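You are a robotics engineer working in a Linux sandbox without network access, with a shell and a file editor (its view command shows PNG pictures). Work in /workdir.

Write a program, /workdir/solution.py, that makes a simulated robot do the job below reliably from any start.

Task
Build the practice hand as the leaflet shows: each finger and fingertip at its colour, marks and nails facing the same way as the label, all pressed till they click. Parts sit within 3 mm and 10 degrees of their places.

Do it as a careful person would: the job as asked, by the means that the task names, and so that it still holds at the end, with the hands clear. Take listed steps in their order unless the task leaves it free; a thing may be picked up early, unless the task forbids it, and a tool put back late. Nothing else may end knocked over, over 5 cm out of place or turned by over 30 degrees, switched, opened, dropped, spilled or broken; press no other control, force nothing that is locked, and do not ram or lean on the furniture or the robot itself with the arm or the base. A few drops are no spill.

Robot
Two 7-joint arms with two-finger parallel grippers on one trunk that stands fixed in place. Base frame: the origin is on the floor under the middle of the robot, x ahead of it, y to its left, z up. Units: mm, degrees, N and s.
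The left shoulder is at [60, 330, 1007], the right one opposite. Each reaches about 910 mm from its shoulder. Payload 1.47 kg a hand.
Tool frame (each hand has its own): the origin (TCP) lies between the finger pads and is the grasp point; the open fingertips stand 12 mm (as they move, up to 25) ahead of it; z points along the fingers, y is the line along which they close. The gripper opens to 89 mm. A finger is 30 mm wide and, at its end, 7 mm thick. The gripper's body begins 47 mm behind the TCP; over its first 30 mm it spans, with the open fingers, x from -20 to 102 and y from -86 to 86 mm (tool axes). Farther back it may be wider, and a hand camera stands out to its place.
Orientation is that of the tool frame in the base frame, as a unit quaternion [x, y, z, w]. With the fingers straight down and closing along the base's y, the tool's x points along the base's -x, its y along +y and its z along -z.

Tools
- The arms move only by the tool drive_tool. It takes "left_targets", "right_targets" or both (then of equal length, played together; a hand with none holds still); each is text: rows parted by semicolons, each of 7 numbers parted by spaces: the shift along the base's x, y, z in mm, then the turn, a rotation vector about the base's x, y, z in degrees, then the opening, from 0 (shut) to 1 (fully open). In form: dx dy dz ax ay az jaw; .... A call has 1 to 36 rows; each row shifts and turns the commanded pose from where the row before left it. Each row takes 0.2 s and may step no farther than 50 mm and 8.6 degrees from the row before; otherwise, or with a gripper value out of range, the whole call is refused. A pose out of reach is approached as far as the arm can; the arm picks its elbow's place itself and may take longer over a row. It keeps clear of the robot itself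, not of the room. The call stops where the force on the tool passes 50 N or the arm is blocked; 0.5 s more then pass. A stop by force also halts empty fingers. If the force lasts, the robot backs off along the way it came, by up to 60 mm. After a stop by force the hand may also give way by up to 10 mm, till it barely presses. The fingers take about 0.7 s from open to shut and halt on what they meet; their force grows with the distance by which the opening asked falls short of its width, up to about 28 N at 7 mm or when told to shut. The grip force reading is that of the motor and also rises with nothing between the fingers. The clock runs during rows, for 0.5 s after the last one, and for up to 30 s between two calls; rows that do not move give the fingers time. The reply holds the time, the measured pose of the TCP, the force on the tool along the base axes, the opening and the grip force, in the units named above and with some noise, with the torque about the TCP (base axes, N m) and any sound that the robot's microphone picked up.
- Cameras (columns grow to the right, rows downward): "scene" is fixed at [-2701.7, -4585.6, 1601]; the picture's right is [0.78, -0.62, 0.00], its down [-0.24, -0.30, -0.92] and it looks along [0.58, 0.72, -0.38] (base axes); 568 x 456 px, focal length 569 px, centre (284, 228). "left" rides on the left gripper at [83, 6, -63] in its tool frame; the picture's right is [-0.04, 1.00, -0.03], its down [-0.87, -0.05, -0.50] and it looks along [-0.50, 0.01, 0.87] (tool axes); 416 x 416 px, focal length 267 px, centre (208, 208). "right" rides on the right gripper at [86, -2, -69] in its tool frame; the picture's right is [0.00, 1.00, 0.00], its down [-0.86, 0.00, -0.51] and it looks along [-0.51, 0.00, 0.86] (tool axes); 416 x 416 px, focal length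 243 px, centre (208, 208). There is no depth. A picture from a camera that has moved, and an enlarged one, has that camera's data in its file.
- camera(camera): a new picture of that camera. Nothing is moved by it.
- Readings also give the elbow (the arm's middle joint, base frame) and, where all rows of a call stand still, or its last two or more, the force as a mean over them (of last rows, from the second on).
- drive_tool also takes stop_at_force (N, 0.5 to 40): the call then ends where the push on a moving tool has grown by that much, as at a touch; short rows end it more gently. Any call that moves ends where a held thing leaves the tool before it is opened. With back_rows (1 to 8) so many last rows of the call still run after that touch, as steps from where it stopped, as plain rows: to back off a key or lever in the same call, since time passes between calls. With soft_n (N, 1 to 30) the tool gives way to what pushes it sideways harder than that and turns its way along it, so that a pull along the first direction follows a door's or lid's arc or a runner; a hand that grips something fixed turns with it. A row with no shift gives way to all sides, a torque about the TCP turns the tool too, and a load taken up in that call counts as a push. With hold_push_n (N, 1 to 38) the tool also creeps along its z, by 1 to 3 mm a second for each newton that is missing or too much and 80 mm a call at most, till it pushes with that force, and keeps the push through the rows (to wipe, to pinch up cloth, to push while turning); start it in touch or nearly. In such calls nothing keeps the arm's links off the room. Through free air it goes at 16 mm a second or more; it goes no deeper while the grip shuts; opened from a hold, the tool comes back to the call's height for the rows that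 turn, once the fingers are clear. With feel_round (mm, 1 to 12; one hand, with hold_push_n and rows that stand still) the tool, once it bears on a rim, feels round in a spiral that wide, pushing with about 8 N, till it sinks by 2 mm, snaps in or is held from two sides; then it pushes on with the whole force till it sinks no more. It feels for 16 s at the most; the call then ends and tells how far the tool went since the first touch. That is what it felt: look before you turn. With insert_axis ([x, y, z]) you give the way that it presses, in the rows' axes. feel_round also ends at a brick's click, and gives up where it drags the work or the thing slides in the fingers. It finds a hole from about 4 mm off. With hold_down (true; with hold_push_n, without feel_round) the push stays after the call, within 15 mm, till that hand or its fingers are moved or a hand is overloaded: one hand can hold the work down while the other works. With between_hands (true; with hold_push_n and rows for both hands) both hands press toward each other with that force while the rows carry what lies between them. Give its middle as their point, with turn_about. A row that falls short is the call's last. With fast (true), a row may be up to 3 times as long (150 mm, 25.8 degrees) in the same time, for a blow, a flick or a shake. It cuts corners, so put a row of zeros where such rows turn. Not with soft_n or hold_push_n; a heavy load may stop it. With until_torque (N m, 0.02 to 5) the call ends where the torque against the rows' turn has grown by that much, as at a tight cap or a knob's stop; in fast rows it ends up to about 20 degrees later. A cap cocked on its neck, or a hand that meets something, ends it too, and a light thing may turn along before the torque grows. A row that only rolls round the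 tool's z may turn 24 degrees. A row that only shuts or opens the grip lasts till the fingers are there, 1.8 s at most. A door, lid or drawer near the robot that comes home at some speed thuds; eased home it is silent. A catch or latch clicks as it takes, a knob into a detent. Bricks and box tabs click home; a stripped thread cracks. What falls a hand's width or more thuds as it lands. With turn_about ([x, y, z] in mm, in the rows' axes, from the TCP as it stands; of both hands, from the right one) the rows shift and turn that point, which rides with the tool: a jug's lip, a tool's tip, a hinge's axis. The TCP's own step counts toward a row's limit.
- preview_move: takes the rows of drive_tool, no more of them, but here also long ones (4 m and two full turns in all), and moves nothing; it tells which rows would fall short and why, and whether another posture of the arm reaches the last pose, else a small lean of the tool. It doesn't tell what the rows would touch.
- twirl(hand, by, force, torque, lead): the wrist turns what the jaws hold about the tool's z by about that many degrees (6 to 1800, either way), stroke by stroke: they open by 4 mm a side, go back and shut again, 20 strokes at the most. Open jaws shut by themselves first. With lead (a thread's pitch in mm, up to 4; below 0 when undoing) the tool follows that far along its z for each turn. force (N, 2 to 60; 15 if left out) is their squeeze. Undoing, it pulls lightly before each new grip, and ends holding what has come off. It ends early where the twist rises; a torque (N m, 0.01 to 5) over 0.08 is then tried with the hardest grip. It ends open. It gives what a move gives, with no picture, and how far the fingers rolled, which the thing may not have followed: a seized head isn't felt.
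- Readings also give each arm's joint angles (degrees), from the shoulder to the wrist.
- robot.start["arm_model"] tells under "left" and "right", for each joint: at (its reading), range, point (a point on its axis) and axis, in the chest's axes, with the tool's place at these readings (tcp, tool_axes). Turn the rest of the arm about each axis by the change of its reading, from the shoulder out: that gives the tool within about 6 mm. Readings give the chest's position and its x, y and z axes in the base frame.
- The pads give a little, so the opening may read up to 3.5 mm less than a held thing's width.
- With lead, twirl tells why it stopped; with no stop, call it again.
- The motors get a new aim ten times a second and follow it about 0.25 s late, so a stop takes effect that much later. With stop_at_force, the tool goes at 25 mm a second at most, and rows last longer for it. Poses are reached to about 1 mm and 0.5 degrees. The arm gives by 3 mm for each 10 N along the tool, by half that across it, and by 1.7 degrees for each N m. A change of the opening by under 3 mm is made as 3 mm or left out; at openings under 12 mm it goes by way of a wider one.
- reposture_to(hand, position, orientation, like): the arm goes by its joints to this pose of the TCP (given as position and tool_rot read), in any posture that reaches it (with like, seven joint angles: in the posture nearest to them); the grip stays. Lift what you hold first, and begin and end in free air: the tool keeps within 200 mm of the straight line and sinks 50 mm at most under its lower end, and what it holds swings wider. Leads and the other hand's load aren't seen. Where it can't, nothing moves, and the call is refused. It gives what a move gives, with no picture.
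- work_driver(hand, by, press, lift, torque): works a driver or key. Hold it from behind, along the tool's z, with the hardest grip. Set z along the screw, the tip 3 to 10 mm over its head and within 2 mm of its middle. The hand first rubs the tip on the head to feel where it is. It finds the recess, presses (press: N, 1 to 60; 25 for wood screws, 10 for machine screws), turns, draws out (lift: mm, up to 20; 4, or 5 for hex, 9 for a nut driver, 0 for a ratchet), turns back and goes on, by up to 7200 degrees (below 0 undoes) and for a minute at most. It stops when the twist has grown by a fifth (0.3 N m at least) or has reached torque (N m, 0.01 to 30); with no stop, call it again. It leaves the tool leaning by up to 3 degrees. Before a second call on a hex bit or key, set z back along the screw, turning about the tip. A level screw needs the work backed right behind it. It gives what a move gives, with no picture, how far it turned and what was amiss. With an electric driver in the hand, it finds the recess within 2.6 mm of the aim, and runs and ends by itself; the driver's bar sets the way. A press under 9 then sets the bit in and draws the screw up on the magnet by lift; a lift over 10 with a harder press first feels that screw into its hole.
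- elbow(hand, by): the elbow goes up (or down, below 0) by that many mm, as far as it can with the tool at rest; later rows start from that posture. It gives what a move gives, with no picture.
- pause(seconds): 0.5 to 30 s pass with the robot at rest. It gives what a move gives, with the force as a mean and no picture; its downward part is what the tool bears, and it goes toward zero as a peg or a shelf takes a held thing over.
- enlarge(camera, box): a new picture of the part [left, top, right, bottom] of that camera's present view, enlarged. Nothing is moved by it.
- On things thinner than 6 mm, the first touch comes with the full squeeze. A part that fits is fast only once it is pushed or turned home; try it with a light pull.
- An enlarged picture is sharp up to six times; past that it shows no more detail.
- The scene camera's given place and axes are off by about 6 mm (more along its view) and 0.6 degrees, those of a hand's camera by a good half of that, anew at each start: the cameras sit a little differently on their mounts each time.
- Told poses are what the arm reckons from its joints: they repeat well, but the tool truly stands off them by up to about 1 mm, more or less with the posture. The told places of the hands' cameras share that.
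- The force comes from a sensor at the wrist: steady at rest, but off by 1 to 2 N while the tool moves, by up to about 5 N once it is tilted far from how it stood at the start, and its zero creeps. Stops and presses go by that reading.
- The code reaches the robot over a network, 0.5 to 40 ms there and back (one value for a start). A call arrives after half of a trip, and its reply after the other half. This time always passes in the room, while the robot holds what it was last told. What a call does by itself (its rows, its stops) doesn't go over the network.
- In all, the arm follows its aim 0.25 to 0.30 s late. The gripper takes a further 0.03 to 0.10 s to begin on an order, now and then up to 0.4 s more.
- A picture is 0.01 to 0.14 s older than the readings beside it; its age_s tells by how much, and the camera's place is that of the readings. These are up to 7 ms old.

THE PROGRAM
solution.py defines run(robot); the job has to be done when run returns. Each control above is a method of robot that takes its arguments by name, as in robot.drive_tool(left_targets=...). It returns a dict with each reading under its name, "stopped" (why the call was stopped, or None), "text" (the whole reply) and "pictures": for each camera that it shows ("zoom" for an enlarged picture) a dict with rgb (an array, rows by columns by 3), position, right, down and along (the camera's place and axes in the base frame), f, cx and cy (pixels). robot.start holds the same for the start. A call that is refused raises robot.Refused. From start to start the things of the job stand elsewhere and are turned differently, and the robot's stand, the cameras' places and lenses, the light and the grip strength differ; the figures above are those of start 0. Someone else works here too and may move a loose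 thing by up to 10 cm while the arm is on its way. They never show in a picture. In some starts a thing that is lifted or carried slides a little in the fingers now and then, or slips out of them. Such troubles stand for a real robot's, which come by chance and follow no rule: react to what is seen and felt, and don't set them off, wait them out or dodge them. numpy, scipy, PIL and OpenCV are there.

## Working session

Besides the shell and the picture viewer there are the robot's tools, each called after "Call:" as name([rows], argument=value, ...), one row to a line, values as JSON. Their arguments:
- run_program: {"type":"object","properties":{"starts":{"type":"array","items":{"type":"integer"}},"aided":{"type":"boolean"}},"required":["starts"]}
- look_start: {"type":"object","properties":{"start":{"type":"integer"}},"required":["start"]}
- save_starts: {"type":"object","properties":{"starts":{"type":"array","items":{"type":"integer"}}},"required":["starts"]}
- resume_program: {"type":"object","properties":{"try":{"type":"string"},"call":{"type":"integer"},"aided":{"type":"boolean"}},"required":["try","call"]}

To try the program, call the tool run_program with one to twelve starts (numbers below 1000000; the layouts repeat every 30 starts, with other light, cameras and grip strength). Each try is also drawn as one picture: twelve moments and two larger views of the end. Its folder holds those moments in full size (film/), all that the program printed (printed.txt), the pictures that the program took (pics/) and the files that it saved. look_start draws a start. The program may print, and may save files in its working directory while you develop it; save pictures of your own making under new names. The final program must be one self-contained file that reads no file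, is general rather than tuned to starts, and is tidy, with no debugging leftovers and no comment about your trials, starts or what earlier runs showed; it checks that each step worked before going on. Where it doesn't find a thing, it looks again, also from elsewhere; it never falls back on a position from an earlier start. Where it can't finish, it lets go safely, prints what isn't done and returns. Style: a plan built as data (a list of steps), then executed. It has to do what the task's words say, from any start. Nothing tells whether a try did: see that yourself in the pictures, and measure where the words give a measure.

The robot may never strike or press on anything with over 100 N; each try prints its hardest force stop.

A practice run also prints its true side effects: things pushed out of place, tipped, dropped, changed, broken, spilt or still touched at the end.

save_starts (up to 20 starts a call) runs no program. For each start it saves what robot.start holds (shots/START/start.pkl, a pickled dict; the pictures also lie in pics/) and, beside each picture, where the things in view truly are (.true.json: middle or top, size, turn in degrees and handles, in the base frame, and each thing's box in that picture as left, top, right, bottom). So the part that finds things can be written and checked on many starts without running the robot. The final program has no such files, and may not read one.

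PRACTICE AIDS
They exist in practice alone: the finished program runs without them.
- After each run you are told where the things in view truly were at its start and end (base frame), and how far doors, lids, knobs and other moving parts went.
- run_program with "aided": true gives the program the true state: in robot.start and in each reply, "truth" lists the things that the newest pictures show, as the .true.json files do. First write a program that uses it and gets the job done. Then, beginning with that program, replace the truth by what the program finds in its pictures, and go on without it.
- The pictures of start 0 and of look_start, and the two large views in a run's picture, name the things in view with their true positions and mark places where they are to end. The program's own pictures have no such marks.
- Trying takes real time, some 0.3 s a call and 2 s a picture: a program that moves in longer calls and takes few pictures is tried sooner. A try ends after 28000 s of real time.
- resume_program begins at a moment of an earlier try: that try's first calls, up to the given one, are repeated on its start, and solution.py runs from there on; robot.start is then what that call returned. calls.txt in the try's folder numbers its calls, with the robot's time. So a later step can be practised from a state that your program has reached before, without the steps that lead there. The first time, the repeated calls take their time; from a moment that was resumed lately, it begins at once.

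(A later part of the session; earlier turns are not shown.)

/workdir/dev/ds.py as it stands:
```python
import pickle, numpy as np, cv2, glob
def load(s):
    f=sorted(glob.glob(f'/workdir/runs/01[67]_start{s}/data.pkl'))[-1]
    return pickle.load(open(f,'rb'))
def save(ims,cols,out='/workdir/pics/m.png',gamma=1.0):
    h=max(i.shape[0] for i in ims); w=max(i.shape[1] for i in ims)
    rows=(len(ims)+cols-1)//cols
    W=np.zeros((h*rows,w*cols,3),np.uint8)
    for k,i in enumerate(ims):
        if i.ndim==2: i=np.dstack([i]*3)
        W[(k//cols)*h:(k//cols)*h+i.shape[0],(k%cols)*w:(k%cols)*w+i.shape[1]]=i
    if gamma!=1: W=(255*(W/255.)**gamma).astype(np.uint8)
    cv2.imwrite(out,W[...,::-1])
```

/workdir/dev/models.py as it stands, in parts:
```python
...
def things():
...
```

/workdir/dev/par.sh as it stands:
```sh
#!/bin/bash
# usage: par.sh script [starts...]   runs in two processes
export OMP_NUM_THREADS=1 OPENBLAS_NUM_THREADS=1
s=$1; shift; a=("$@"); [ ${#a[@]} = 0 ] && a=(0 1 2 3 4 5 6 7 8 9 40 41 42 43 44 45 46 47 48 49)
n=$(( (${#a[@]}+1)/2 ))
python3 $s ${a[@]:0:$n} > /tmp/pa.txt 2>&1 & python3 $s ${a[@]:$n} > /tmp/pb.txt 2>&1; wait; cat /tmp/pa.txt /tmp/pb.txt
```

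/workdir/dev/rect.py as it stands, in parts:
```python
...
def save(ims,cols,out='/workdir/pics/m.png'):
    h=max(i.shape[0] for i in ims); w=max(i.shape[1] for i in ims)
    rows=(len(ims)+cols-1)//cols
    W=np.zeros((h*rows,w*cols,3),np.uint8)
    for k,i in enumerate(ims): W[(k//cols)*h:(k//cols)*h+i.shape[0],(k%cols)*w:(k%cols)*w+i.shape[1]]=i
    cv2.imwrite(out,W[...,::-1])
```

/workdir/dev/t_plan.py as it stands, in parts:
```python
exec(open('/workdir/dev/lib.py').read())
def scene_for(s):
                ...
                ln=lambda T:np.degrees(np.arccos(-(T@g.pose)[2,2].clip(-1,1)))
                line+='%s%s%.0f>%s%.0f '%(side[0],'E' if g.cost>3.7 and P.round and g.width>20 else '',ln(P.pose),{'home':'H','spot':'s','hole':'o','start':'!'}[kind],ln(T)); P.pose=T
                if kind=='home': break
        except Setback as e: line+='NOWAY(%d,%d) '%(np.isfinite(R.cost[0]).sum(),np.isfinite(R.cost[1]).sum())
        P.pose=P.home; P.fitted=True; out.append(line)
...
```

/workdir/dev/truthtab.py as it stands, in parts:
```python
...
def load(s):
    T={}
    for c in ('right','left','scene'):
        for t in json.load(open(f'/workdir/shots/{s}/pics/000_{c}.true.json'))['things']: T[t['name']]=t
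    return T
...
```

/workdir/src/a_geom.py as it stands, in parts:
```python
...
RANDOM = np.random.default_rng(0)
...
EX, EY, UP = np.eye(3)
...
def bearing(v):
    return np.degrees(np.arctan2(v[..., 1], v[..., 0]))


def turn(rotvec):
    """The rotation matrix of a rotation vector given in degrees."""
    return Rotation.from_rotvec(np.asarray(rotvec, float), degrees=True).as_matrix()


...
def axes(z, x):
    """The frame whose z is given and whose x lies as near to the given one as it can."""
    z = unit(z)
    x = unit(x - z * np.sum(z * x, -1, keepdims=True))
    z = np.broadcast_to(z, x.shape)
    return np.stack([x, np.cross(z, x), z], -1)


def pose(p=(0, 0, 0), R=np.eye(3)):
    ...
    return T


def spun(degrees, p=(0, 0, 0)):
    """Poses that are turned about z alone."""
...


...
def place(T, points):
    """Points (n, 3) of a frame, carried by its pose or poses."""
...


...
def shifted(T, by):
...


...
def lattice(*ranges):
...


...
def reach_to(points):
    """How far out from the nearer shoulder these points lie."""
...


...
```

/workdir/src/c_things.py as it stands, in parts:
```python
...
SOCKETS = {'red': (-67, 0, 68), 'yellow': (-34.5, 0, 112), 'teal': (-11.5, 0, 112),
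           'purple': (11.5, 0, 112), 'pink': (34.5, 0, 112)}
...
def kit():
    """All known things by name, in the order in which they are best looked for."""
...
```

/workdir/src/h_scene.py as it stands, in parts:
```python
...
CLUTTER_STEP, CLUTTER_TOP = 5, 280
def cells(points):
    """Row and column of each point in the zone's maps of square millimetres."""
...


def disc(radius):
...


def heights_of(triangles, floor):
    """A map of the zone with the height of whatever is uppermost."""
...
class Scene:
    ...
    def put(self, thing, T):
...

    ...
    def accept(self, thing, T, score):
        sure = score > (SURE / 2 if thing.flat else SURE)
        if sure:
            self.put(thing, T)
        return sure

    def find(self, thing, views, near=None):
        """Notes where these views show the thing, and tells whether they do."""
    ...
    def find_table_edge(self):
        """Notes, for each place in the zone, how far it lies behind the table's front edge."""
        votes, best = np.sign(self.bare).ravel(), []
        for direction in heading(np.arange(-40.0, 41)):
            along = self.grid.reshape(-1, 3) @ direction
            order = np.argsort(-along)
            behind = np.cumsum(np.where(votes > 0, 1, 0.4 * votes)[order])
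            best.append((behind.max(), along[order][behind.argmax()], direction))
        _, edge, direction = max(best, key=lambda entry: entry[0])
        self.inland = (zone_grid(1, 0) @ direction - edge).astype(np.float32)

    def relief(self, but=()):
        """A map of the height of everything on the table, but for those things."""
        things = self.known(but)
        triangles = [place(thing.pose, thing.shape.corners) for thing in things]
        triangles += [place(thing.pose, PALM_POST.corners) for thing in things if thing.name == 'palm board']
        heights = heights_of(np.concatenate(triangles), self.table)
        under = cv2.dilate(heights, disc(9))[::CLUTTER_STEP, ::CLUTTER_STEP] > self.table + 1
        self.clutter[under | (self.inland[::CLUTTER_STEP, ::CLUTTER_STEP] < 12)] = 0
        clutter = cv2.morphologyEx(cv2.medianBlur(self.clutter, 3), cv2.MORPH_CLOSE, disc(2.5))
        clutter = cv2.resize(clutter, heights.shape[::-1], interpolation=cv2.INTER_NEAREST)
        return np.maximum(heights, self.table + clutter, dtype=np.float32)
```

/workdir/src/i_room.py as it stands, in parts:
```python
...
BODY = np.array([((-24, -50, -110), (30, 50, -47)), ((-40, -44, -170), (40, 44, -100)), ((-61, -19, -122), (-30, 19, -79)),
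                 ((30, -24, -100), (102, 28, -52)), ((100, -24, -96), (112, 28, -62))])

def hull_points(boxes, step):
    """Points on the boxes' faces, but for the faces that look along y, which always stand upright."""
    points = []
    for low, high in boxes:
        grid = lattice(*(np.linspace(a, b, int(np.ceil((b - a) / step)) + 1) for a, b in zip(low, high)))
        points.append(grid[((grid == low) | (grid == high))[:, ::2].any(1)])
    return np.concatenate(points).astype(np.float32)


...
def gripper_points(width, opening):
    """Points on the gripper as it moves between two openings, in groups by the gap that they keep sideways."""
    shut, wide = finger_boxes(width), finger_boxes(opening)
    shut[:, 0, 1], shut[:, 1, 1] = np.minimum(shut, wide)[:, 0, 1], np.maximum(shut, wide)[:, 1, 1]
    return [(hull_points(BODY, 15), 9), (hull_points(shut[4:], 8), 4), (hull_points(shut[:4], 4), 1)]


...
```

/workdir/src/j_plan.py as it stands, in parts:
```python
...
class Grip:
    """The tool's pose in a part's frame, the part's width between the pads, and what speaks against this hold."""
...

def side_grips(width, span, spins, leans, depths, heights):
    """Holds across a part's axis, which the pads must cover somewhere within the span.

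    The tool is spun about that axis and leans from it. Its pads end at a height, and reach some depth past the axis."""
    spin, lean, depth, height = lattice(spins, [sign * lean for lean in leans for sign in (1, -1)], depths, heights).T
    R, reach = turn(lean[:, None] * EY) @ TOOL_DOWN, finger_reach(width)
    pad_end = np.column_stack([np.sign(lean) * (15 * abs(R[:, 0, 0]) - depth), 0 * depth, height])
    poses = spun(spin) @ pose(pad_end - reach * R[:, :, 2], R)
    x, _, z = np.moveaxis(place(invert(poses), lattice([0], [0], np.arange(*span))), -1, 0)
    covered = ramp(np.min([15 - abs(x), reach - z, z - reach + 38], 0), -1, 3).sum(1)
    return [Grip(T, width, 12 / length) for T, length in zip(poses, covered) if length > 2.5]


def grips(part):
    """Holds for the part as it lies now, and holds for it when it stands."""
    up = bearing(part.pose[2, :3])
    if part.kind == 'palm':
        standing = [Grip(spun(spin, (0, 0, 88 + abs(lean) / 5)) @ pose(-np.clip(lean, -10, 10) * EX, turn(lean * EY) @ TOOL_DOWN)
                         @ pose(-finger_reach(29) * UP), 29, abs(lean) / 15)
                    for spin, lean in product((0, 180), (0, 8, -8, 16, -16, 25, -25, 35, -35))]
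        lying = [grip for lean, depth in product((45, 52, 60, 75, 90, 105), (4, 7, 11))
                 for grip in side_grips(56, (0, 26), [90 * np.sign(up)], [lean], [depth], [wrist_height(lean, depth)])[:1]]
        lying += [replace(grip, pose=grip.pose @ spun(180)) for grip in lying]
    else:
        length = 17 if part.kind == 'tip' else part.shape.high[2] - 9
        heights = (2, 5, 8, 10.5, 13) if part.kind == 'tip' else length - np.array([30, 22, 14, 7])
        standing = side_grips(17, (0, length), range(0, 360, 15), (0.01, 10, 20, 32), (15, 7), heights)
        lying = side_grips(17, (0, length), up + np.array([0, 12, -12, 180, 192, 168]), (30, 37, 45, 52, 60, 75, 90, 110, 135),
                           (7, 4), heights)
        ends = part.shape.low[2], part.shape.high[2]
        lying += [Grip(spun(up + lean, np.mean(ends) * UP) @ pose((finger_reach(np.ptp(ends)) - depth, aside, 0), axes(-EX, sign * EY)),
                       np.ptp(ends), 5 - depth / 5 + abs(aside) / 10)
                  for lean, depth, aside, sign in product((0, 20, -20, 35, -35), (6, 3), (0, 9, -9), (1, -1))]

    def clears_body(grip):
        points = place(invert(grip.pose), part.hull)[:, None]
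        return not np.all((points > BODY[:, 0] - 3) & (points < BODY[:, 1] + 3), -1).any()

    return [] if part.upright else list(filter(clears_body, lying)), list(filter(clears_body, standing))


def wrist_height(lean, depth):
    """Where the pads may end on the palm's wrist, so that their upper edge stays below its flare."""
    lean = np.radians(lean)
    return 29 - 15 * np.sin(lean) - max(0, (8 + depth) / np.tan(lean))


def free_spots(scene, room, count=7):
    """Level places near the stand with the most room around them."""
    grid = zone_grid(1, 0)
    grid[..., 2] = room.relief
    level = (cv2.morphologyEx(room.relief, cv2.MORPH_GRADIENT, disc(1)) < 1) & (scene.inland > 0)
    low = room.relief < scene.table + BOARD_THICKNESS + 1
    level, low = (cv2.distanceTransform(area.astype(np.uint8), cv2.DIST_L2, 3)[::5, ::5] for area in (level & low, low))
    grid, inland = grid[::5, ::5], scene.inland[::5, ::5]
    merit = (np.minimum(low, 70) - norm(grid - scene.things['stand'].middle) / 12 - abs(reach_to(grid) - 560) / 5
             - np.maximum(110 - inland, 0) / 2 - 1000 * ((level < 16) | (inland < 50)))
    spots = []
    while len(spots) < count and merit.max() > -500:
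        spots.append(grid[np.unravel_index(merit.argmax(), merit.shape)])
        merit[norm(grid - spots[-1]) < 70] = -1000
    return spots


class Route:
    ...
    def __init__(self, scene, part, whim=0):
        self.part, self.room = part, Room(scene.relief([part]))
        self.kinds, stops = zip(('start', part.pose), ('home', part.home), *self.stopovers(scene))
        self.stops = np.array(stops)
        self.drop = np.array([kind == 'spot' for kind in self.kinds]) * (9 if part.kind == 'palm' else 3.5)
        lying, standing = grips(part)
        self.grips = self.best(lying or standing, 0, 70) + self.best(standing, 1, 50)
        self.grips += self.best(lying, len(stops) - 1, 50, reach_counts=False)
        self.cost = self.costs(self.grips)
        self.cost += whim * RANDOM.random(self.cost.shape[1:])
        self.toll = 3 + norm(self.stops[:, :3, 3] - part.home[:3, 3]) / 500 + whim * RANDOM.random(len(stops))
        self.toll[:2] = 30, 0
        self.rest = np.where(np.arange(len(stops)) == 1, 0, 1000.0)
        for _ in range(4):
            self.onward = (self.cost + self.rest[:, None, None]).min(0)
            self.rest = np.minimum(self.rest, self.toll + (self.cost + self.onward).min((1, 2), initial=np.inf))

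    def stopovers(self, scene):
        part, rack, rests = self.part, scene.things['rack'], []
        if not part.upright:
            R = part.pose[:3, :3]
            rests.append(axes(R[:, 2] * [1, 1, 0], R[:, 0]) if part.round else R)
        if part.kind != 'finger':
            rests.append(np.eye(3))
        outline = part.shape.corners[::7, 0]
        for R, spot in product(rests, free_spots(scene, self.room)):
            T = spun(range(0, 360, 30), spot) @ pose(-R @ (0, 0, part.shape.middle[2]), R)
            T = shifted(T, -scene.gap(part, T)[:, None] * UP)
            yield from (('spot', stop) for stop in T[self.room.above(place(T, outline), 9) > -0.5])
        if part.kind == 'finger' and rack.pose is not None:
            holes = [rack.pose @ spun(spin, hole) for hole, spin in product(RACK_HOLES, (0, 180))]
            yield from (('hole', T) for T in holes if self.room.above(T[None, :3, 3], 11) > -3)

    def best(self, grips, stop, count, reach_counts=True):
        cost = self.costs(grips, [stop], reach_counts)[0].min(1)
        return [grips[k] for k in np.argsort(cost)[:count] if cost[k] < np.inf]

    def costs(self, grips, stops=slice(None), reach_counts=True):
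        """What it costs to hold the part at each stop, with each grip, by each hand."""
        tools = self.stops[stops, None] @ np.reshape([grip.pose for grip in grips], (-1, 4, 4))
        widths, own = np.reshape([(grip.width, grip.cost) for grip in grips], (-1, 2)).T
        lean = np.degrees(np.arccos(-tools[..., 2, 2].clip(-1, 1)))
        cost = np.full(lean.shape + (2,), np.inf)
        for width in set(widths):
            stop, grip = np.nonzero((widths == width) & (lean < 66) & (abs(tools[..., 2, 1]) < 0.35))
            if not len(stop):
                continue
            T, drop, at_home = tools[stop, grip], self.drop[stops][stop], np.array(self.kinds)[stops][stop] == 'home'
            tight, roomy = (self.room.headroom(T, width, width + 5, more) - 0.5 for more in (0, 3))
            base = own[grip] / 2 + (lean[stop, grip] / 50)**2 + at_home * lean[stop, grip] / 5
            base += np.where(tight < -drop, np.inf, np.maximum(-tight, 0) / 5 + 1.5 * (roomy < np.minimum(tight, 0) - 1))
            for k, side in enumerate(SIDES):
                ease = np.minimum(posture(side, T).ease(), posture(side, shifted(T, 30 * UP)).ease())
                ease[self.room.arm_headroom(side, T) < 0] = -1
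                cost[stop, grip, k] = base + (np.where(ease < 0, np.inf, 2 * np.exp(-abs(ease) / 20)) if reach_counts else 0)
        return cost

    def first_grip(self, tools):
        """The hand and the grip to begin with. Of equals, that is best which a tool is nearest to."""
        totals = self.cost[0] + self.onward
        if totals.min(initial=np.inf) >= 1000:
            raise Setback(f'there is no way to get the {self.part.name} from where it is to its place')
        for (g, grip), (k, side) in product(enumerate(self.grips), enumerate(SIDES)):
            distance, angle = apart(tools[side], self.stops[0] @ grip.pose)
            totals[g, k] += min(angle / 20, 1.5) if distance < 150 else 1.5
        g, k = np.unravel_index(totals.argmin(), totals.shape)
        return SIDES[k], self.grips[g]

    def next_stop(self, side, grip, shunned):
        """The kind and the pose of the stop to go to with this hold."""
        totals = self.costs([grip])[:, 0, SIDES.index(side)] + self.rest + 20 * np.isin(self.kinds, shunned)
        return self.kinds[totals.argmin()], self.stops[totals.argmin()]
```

```bash
cd /workdir; python3 - <<'EOF'
p='src/i_room.py'; s=open(p).read()
a=s.index('BODY ='); b=s.index('def hull_points')
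s=s[:a]+'''BODY = np.array([((-20, -50, -78), (30, 50, -47)), ((-38, -48, -170), (40, 48, -79)), ((-60, -18, -122), (-38, 18, -80)),
                 ((30, -24, -100), (102, 28, -52)), ((102, -24, -96), (110, 28, -64))])


'''+s[b:]
s=s.replace("(hull_points(BODY, 15), 9)","(hull_points(BODY, 14), 7)")
open(p,'w').write(s)

p='src/j_plan.py'; s=open(p).read()
s=s.replace("depths, heights):","depths, lows):").replace("Its pads end at a height, and reach some depth past the axis.","Its pads reach so low, and some depth past the axis.")
s=s.replace("spin, lean, depth, height = lattice(spins, [sign * lean for lean in leans for sign in (1, -1)], depths, heights).T","spin, lean, depth, low = lattice(spins, leans, depths, lows).T")
s=s.replace("""np.column_stack([np.sign(lean) * (15 * abs(R[:, 0, 0]) - depth), 0 * depth, height])
    poses = spun(spin) @ pose(pad_end - reach * R[:, :, 2], R)
""","""np.column_stack([15 * abs(R[:, 0, 0]) - depth, 0 * depth, low - 15 * R[:, 2, 0]])
    poses = spun(spin) @ pose(pad_end - reach * R[:, :, 2], R)
""")
s=s.replace("[Grip(T, width, 12 / length) for T, length in zip(poses, covered) if length > 2.5]","[Grip(T @ flip, width, 6 / length) for flip in spun([0, 180]) for T, length in zip(poses, covered) if length > 2.5]")
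a=s.index("        standing = [Grip(spun(spin, (0, 0, 88"); b=s.index("        ends = part.shape.low")
s=s[:a]+'''        standing = side_grips(29, (84, 112), (0, 180), (0, 8, 16, 25, 35), [20], [88])
        lying = [grip for lean, depth in product((45, 52, 60, 75, 90, 105), (3, 7, 11))
                 for grip in side_grips(56, (0, 26), [90 * np.sign(up)], [lean], [depth], [below_flare(lean, depth)])]
    else:
        length = 17 if part.kind == 'tip' else part.shape.high[2] - 9
        lows = (1.5, 6) if part.kind == 'tip' else (length - 24, length - 11)
        standing = side_grips(17, (0, length), range(0, 360, 15), (0, 10, 20, 32), (15, 7), lows)
        lows = (1.5, -1, -3) if part.kind == 'tip' else (1.5, length / 2 - 7, length - 18)
        lying = side_grips(17, (0, length), (up, up + 12, up - 12), (30, 37, 45, 52, 60, 75, 90, 110, 135), (6.5, 4), lows)
'''+s[b:]
s=s.replace("5 - depth / 5","4 - depth / 5")
a=s.index("def wrist_height"); b=s.index("def free_spots")
s=s[:a]+'''def below_flare(lean, depth):
    """How low the pads must reach on the palm's wrist for their upper edge to stay below its flare."""
    lean = np.radians(lean)
    return 29 - 30 * np.sin(lean) - max(0, (8 + depth) / np.tan(lean))


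'''+s[b:]
s=s.replace("""        self.grips = self.best(lying or standing, 0, 70) + self.best(standing, 1, 50)
        self.grips += self.best(lying, len(stops) - 1, 50, reach_counts=False)
        self.cost = self.costs(self.grips)
        self.cost += whim * RANDOM.random(self.cost.shape[1:])
""","""        many = 400 if part.kind == 'finger' else 80
        self.grips = self.best(lying, 0, 80) if lying else self.best(standing, 0, many)
        self.grips += self.best(standing, 1, many) + [grip for grip in lying if grip.pose[2, 2] < -0.4
                                                      and abs((part.pose @ grip.pose)[2, 1]) < 0.1 + (part.kind == 'palm')]
        self.put, self.take = self.costs(self.grips)
        self.take += whim * RANDOM.random(self.take.shape[1:])
""")
s=s.replace("(self.cost + self.rest[:","(self.put + self.rest[:").replace("(self.cost + self.onward)","(self.take + self.onward)").replace("self.cost[0] + self.onward","self.take[0] + self.onward")
s=s.replace("rests.append(axes(R[:, 2] * [1, 1, 0], R[:, 0]) if part.round else R)","rests.append(axes(EX, R[:, 0]) if part.round else R)").replace("            R = part.pose[:3, :3]\n","            R = turn(-bearing(part.pose[:3, 2]) * UP) @ part.pose[:3, :3]\n")
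s=s.replace("count, reach_counts=True):\n        cost = self.costs(grips, [stop], reach_counts)[0].min(1)","count):\n        cost = self.costs(grips, [stop])[1, 0].min(1)")
s=s.replace(", reach_counts=True","").replace("What it costs to hold the part at each stop,","What it costs to put the part down, and to take it up: at each stop,")
s=s.replace("np.full(lean.shape + (2,), np.inf)","np.full((2, *lean.shape, 2), np.inf)").replace("own[grip] / 2","own[grip]")
s=s.replace("""            base += np.where(tight < -drop, np.inf, np.maximum(-tight, 0) / 5 + 1.5 * (roomy < np.minimum(tight, 0) - 1))
""","""            base += np.maximum(-tight, 0) / 5 + 1.5 * (roomy < np.minimum(tight, 0) - 1)
            base = np.where([tight < -drop, tight < 0], np.inf, base)
""")
s=s.replace("cost[stop, grip, k] = base + (np.where(ease < 0, np.inf, 2 * np.exp(-abs(ease) / 20)) if reach_counts else 0)","cost[:, stop, grip, k] = base + np.where(ease < 0, np.inf, 2 * np.exp(-abs(ease) / 20))")
s=s.replace("self.costs([grip])[:, 0,","self.costs([grip])[0, :, 0,")
open(p,'w').write(s)
p='dev/t_plan.py'; s=open(p).read()
s=s.replace("g.cost>3.7 and ","")
s=s.replace("    return S\n","    st=S.things['stand']\n    if reach_to(place(st.pose,list(SOCKETS.values()))).max()>670: st.pose=shifted(st.pose,(-40,0,0))\n    return S\n")
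s=s.replace("except Setback as e: line","except Setback as e: pickle.dump((S.relief([P])-S.table,P.pose,name,S.table,[g.pose for g in grips(P)[0]]),open(f'/tmp/noway_{s}_{line[:3]}.pkl','wb')); line")
open(p,'w').write(s)
EOF
rm -f /tmp/noway*; dev/par.sh dev/t_plan.py 60 61 40 41 42 43 44 45 46 47 48 49
cat > dev/t_noway.py <<'EOF'
exec(open('/workdir/dev/lib.py').read())
K=kit(); ims=[]
for f in sorted(glob.glob('/tmp/noway_*.pkl')):
    h,T,name,z,_=pickle.load(open(f,'rb')); th=K[name]; th.pose=T
    im=cv2.applyColorMap((np.sqrt(h.clip(0,280)/280)*255).astype(np.uint8),cv2.COLORMAP_TURBO)[...,::-1].copy()
    m=heights_of(place(T,th.shape.corners),z)>z; im[m]=im[m]//2+127; r,c=cells(th.middle); w=130 if name=='palm' else 65
    a,b=cells(T[:3,3]); im[a-1:a+2,b-1:b+2]=(255,0,0)
    im=cv2.resize(im[r-w:r+w,c-w:c+w][::-1,::-1],(260,260),interpolation=cv2.INTER_NEAREST); cv2.putText(im,f[11:-4]+' %d'%reach_to(th.middle),(3,14),0,.5,(255,255,255)); ims.append(im)
save(ims,5)
EOF
python3 dev/t_noway.py
```

```text
Traceback (most recent call last):
  File "/workdir/dev/t_plan.py", line 22, in <module>
    R=Route(S,P); n+=1; side,g=R.first_grip({q:np.eye(4) for q in SIDES}); kind,T=R.next_stop(side,g,[])
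                               ~~~~~~~~~~~~^^^^^^^^^^^^^^^^^^^^^^^^^^^^^^
  File "/tmp/cat_2113.py", line 1261, in first_grip
    raise Setback(f'there is no way to get the {self.part.name} from where it is to its place')
Setback: there is no way to get the palm from where it is to its place

During handling of the above exception, another exception occurred:

Traceback (most recent call last):
  File "/workdir/dev/t_plan.py", line 26, in <module>
    except Setback as e: pickle.dump((S.relief([P])-S.table,P.pose,name,S.table,[g.pose for g in grips(P)[0]]),open(f'/tmp/noway_{s}_{line[:3]}.pkl','wb')); line+='NOWAY(%d,%d) '%(np.isfinite(R.cost[0]).sum(),np.isfinite(R.cost[1]).sum())
                                                                                                                                                                                                ^^^^^^
AttributeError: 'Route' object has no attribute 'cost'. Did you mean: 'costs'?
Traceback (most recent call last):
  File "/workdir/dev/t_plan.py", line 22, in <module>
    R=Route(S,P); n+=1; side,g=R.first_grip({q:np.eye(4) for q in SIDES}); kind,T=R.next_stop(side,g,[])
                               ~~~~~~~~~~~~^^^^^^^^^^^^^^^^^^^^^^^^^^^^^^
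  File "/tmp/cat_2114.py", line 1261, in first_grip
    raise Setback(f'there is no way to get the {self.part.name} from where it is to its place')
Setback: there is no way to get the purple tip from where it is to its place

During handling of the above exception, another exception occurred:

Traceback (most recent call last):
  File "/workdir/dev/t_plan.py", line 26, in <module>
    except Setback as e: pickle.dump((S.relief([P])-S.table,P.pose,name,S.table,[g.pose for g in grips(P)[0]]),open(f'/tmp/noway_{s}_{line[:3]}.pkl','wb')); line+='NOWAY(%d,%d) '%(np.isfinite(R.cost[0]).sum(),np.isfinite(R.cost[1]).sum())
                                                                                                                                                                                                ^^^^^^
AttributeError: 'Route' object has no attribute 'cost'. Did you mean: 'costs'?
```

View /workdir/pics/m.png

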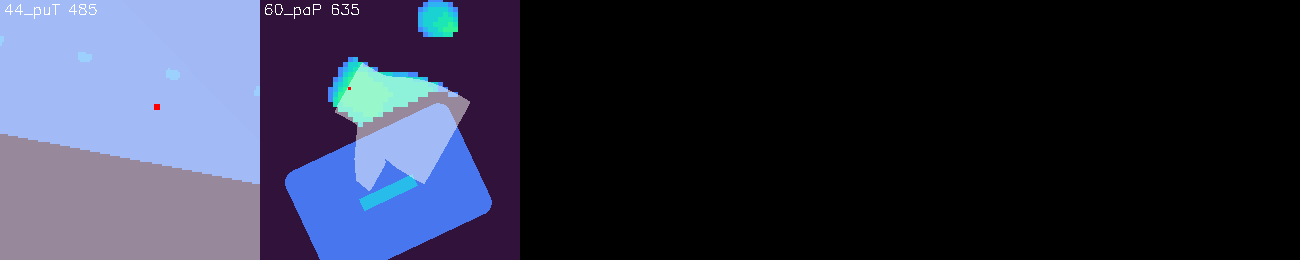

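```bash
cd /workdir; python3 - <<'EOF'
p='src/h_scene.py'; s=open(p).read()
s=s.replace('''            self.put(thing, T)
        return sure''','''            self.put(thing, T)
            outline = cv2.dilate(heights_of(place(T, thing.shape.corners), 0), disc(12))
            self.clutter[outline[::CLUTTER_STEP, ::CLUTTER_STEP] > 0] = 0
        return sure''')
s=s.replace('''        under = cv2.dilate(heights, disc(9))[::CLUTTER_STEP, ::CLUTTER_STEP] > self.table + 1
        self.clutter[under | (self.inland[::CLUTTER_STEP, ::CLUTTER_STEP] < 12)] = 0
''','')
s=s.replace('''- edge).astype(np.float32)
''','''- edge).astype(np.float32)
        self.clutter[self.grid @ direction < edge + 12] = 0
''')
open(p,'w').write(s)
EOF
sed -i 's/R.cost\[/R.take[/g' dev/t_plan.py; sed -i 's/,z)>z;/,z)>z+.1;/' dev/t_noway.py;  rm -f /tmp/noway*; dev/par.sh dev/t_plan.py 60 61 40 41 42 43 44 45 46 47 48 49 2>&1 | tail -14; python3 dev/t_noway.py
```

```text
60 1.3s paP:l42>s52 l0>H0 teF:r10>o10 l0>H0 yeF:NOWAY(0,90) reF:l40>o52 l0>H0 piF:l12>s12 l30>o60 l0>H0 puF:l0>H0 teT:r60>s30 l0>H0 yeT:l15>s15 l60>s30 l0>H0 reT:l10>s10 l0>H0 piT:l1>H0 puT:l54>s37 l0>H0 
61 1.1s paP:l35>s60 l0>H0 teF:r10>H10 yeF:l20>s20 l60>o30 l0>H0 reF:l0>s0 r60>o30 l10>H10 piF:r31>o60 r0>H0 puF:r0>H0 teT:r30>s60 l0>H0 yeT:r53>s37 l0>H0 reT:r29>s60 l0>H0 piT:l12>s12 r60>s30 l0>H0 puT:lE1>s0 l61>s30 l0>H0 
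40 1.3s paP:l19>s19 l34>s60 l0>H0 teF:r20>H20 yeF:l10>H10 reF:r0>s0 r60>o30 l32>H32 piF:rE20>s20 r60>H30 puF:r32>H32 teT:r0>s0 r60>s30 l0>H0 yeT:r60>s30 l0>H0 reT:l0>s0 l60>s30 l0>H0 piT:r61>H30 puT:NOWAY(101,0) 
41 1.4s paP:NOWAY(0,35) teF:l10>H10 yeF:l1>s0 r45>o45 l0>H0 reF:l21>s23 l30>o60 l0>H0 piF:r1>s0 r38>o52 l0>H0 puF:l0>H0 teT:l30>s60 l0>H0 yeT:l16>s1 l60>s30 l0>H0 reT:l1>H0 piT:l1>H0 puT:r60>s30 l0>H0 
42 1.3s paP:l48>s45 l0>H0 teF:l0>H0 yeF:l1>s0 l54>o37 l0>H0 reF:l19>s20 l54>o37 l0>H0 piF:l45>o45 l0>H0 puF:l20>o20 l0>H0 teT:l62>s30 l0>H0 yeT:lE0>s0 l60>s30 l0>H0 reT:l60>s30 l0>H0 piT:l60>s30 l0>H0 puT:l60>s30 l0>H0 
43 1.3s paP:l0>H0 teF:r0>H0 yeF:r0>H0 reF:rE0>s0 r38>o52 r0>H0 piF:NOWAY(0,462) puF:r0>H0 teT:r60>s30 r0>H0 yeT:r30>s60 r0>H0 reT:r10>H10 piT:r54>s37 r0>H0 puT:r61>s30 r0>H0 
44 1.3s paP:l19>s19 l34>s60 l0>H0 teF:r0>H0 yeF:l12>s12 r54>o37 r10>H10 reF:r33>o60 r0>H0 piF:r44>o45 r0>H0 puF:r10>H10 teT:l61>s30 l0>H0 yeT:l61>s30 l0>H0 reT:r53>s37 l10>H10 piT:r60>H30 puT:NOWAY(126,0) 
45 1.1s paP:l34>s60 l0>H0 teF:r20>H20 yeF:NOWAY(0,19) reF:NOWAY(6,0) piF:r12>s12 r60>H30 puF:r20>H20 teT:l61>s30 l0>H0 yeT:r30>s60 l0>H0 reT:NOWAY(57,0) piT:l20>s20 l60>s30 l0>H0 puT:l10>s10 l0>H0 
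46 1.1s paP:l34>s60 l0>H0 teF:l0>H0 yeF:l0>s0 r54>o37 l0>H0 reF:rE20>s20 l53>o37 l0>H0 piF:l0>H0 puF:r20>o20 l0>H0 teT:l30>s60 l0>H0 yeT:l23>s23 l60>s30 l0>H0 reT:l10>H10 piT:l0>H0 puT:l60>s30 l0>H0 
47 1.2s paP:l6>s6 l34>s60 l0>H0 teF:r0>H0 yeF:r1>s0 r38>o52 r0>H0 reF:NOWAY(0,156) piF:NOWAY(0,523) puF:r10>H10 teT:r20>s20 r60>s30 l0>H0 yeT:r0>s0 r60>s30 r0>H0 reT:r20>s20 r60>s30 r0>H0 piT:r20>s20 r60>s30 l0>H0 puT:l12>s12 l60>s30 l0>H0 
48 1.3s paP:l34>s60 l0>H0 teF:r0>o0 l0>H0 yeF:NOWAY(0,80) reF:r54>o37 l0>H0 piF:r0>s0 r38>o52 l0>H0 puF:l0>H0 teT:l53>s37 l0>H0 yeT:l59>s30 l0>H0 reT:r54>s37 l0>H0 piT:l60>s30 l0>H0 puT:r54>s37 l0>H0 
49 1.2s paP:l0>H0 teF:r10>o10 l10>H10 yeF:NOWAY(0,82) reF:rE0>s0 r38>o52 r10>o10 l10>H10 piF:NOWAY(0,395) puF:r32>H32 teT:l59>s30 l0>H0 yeT:rE1>s0 r60>s30 l0>H0 reT:l60>s30 l0>H0 piT:r0>s0 r60>s30 l0>H0 puT:l59>s30 l0>H0 
```

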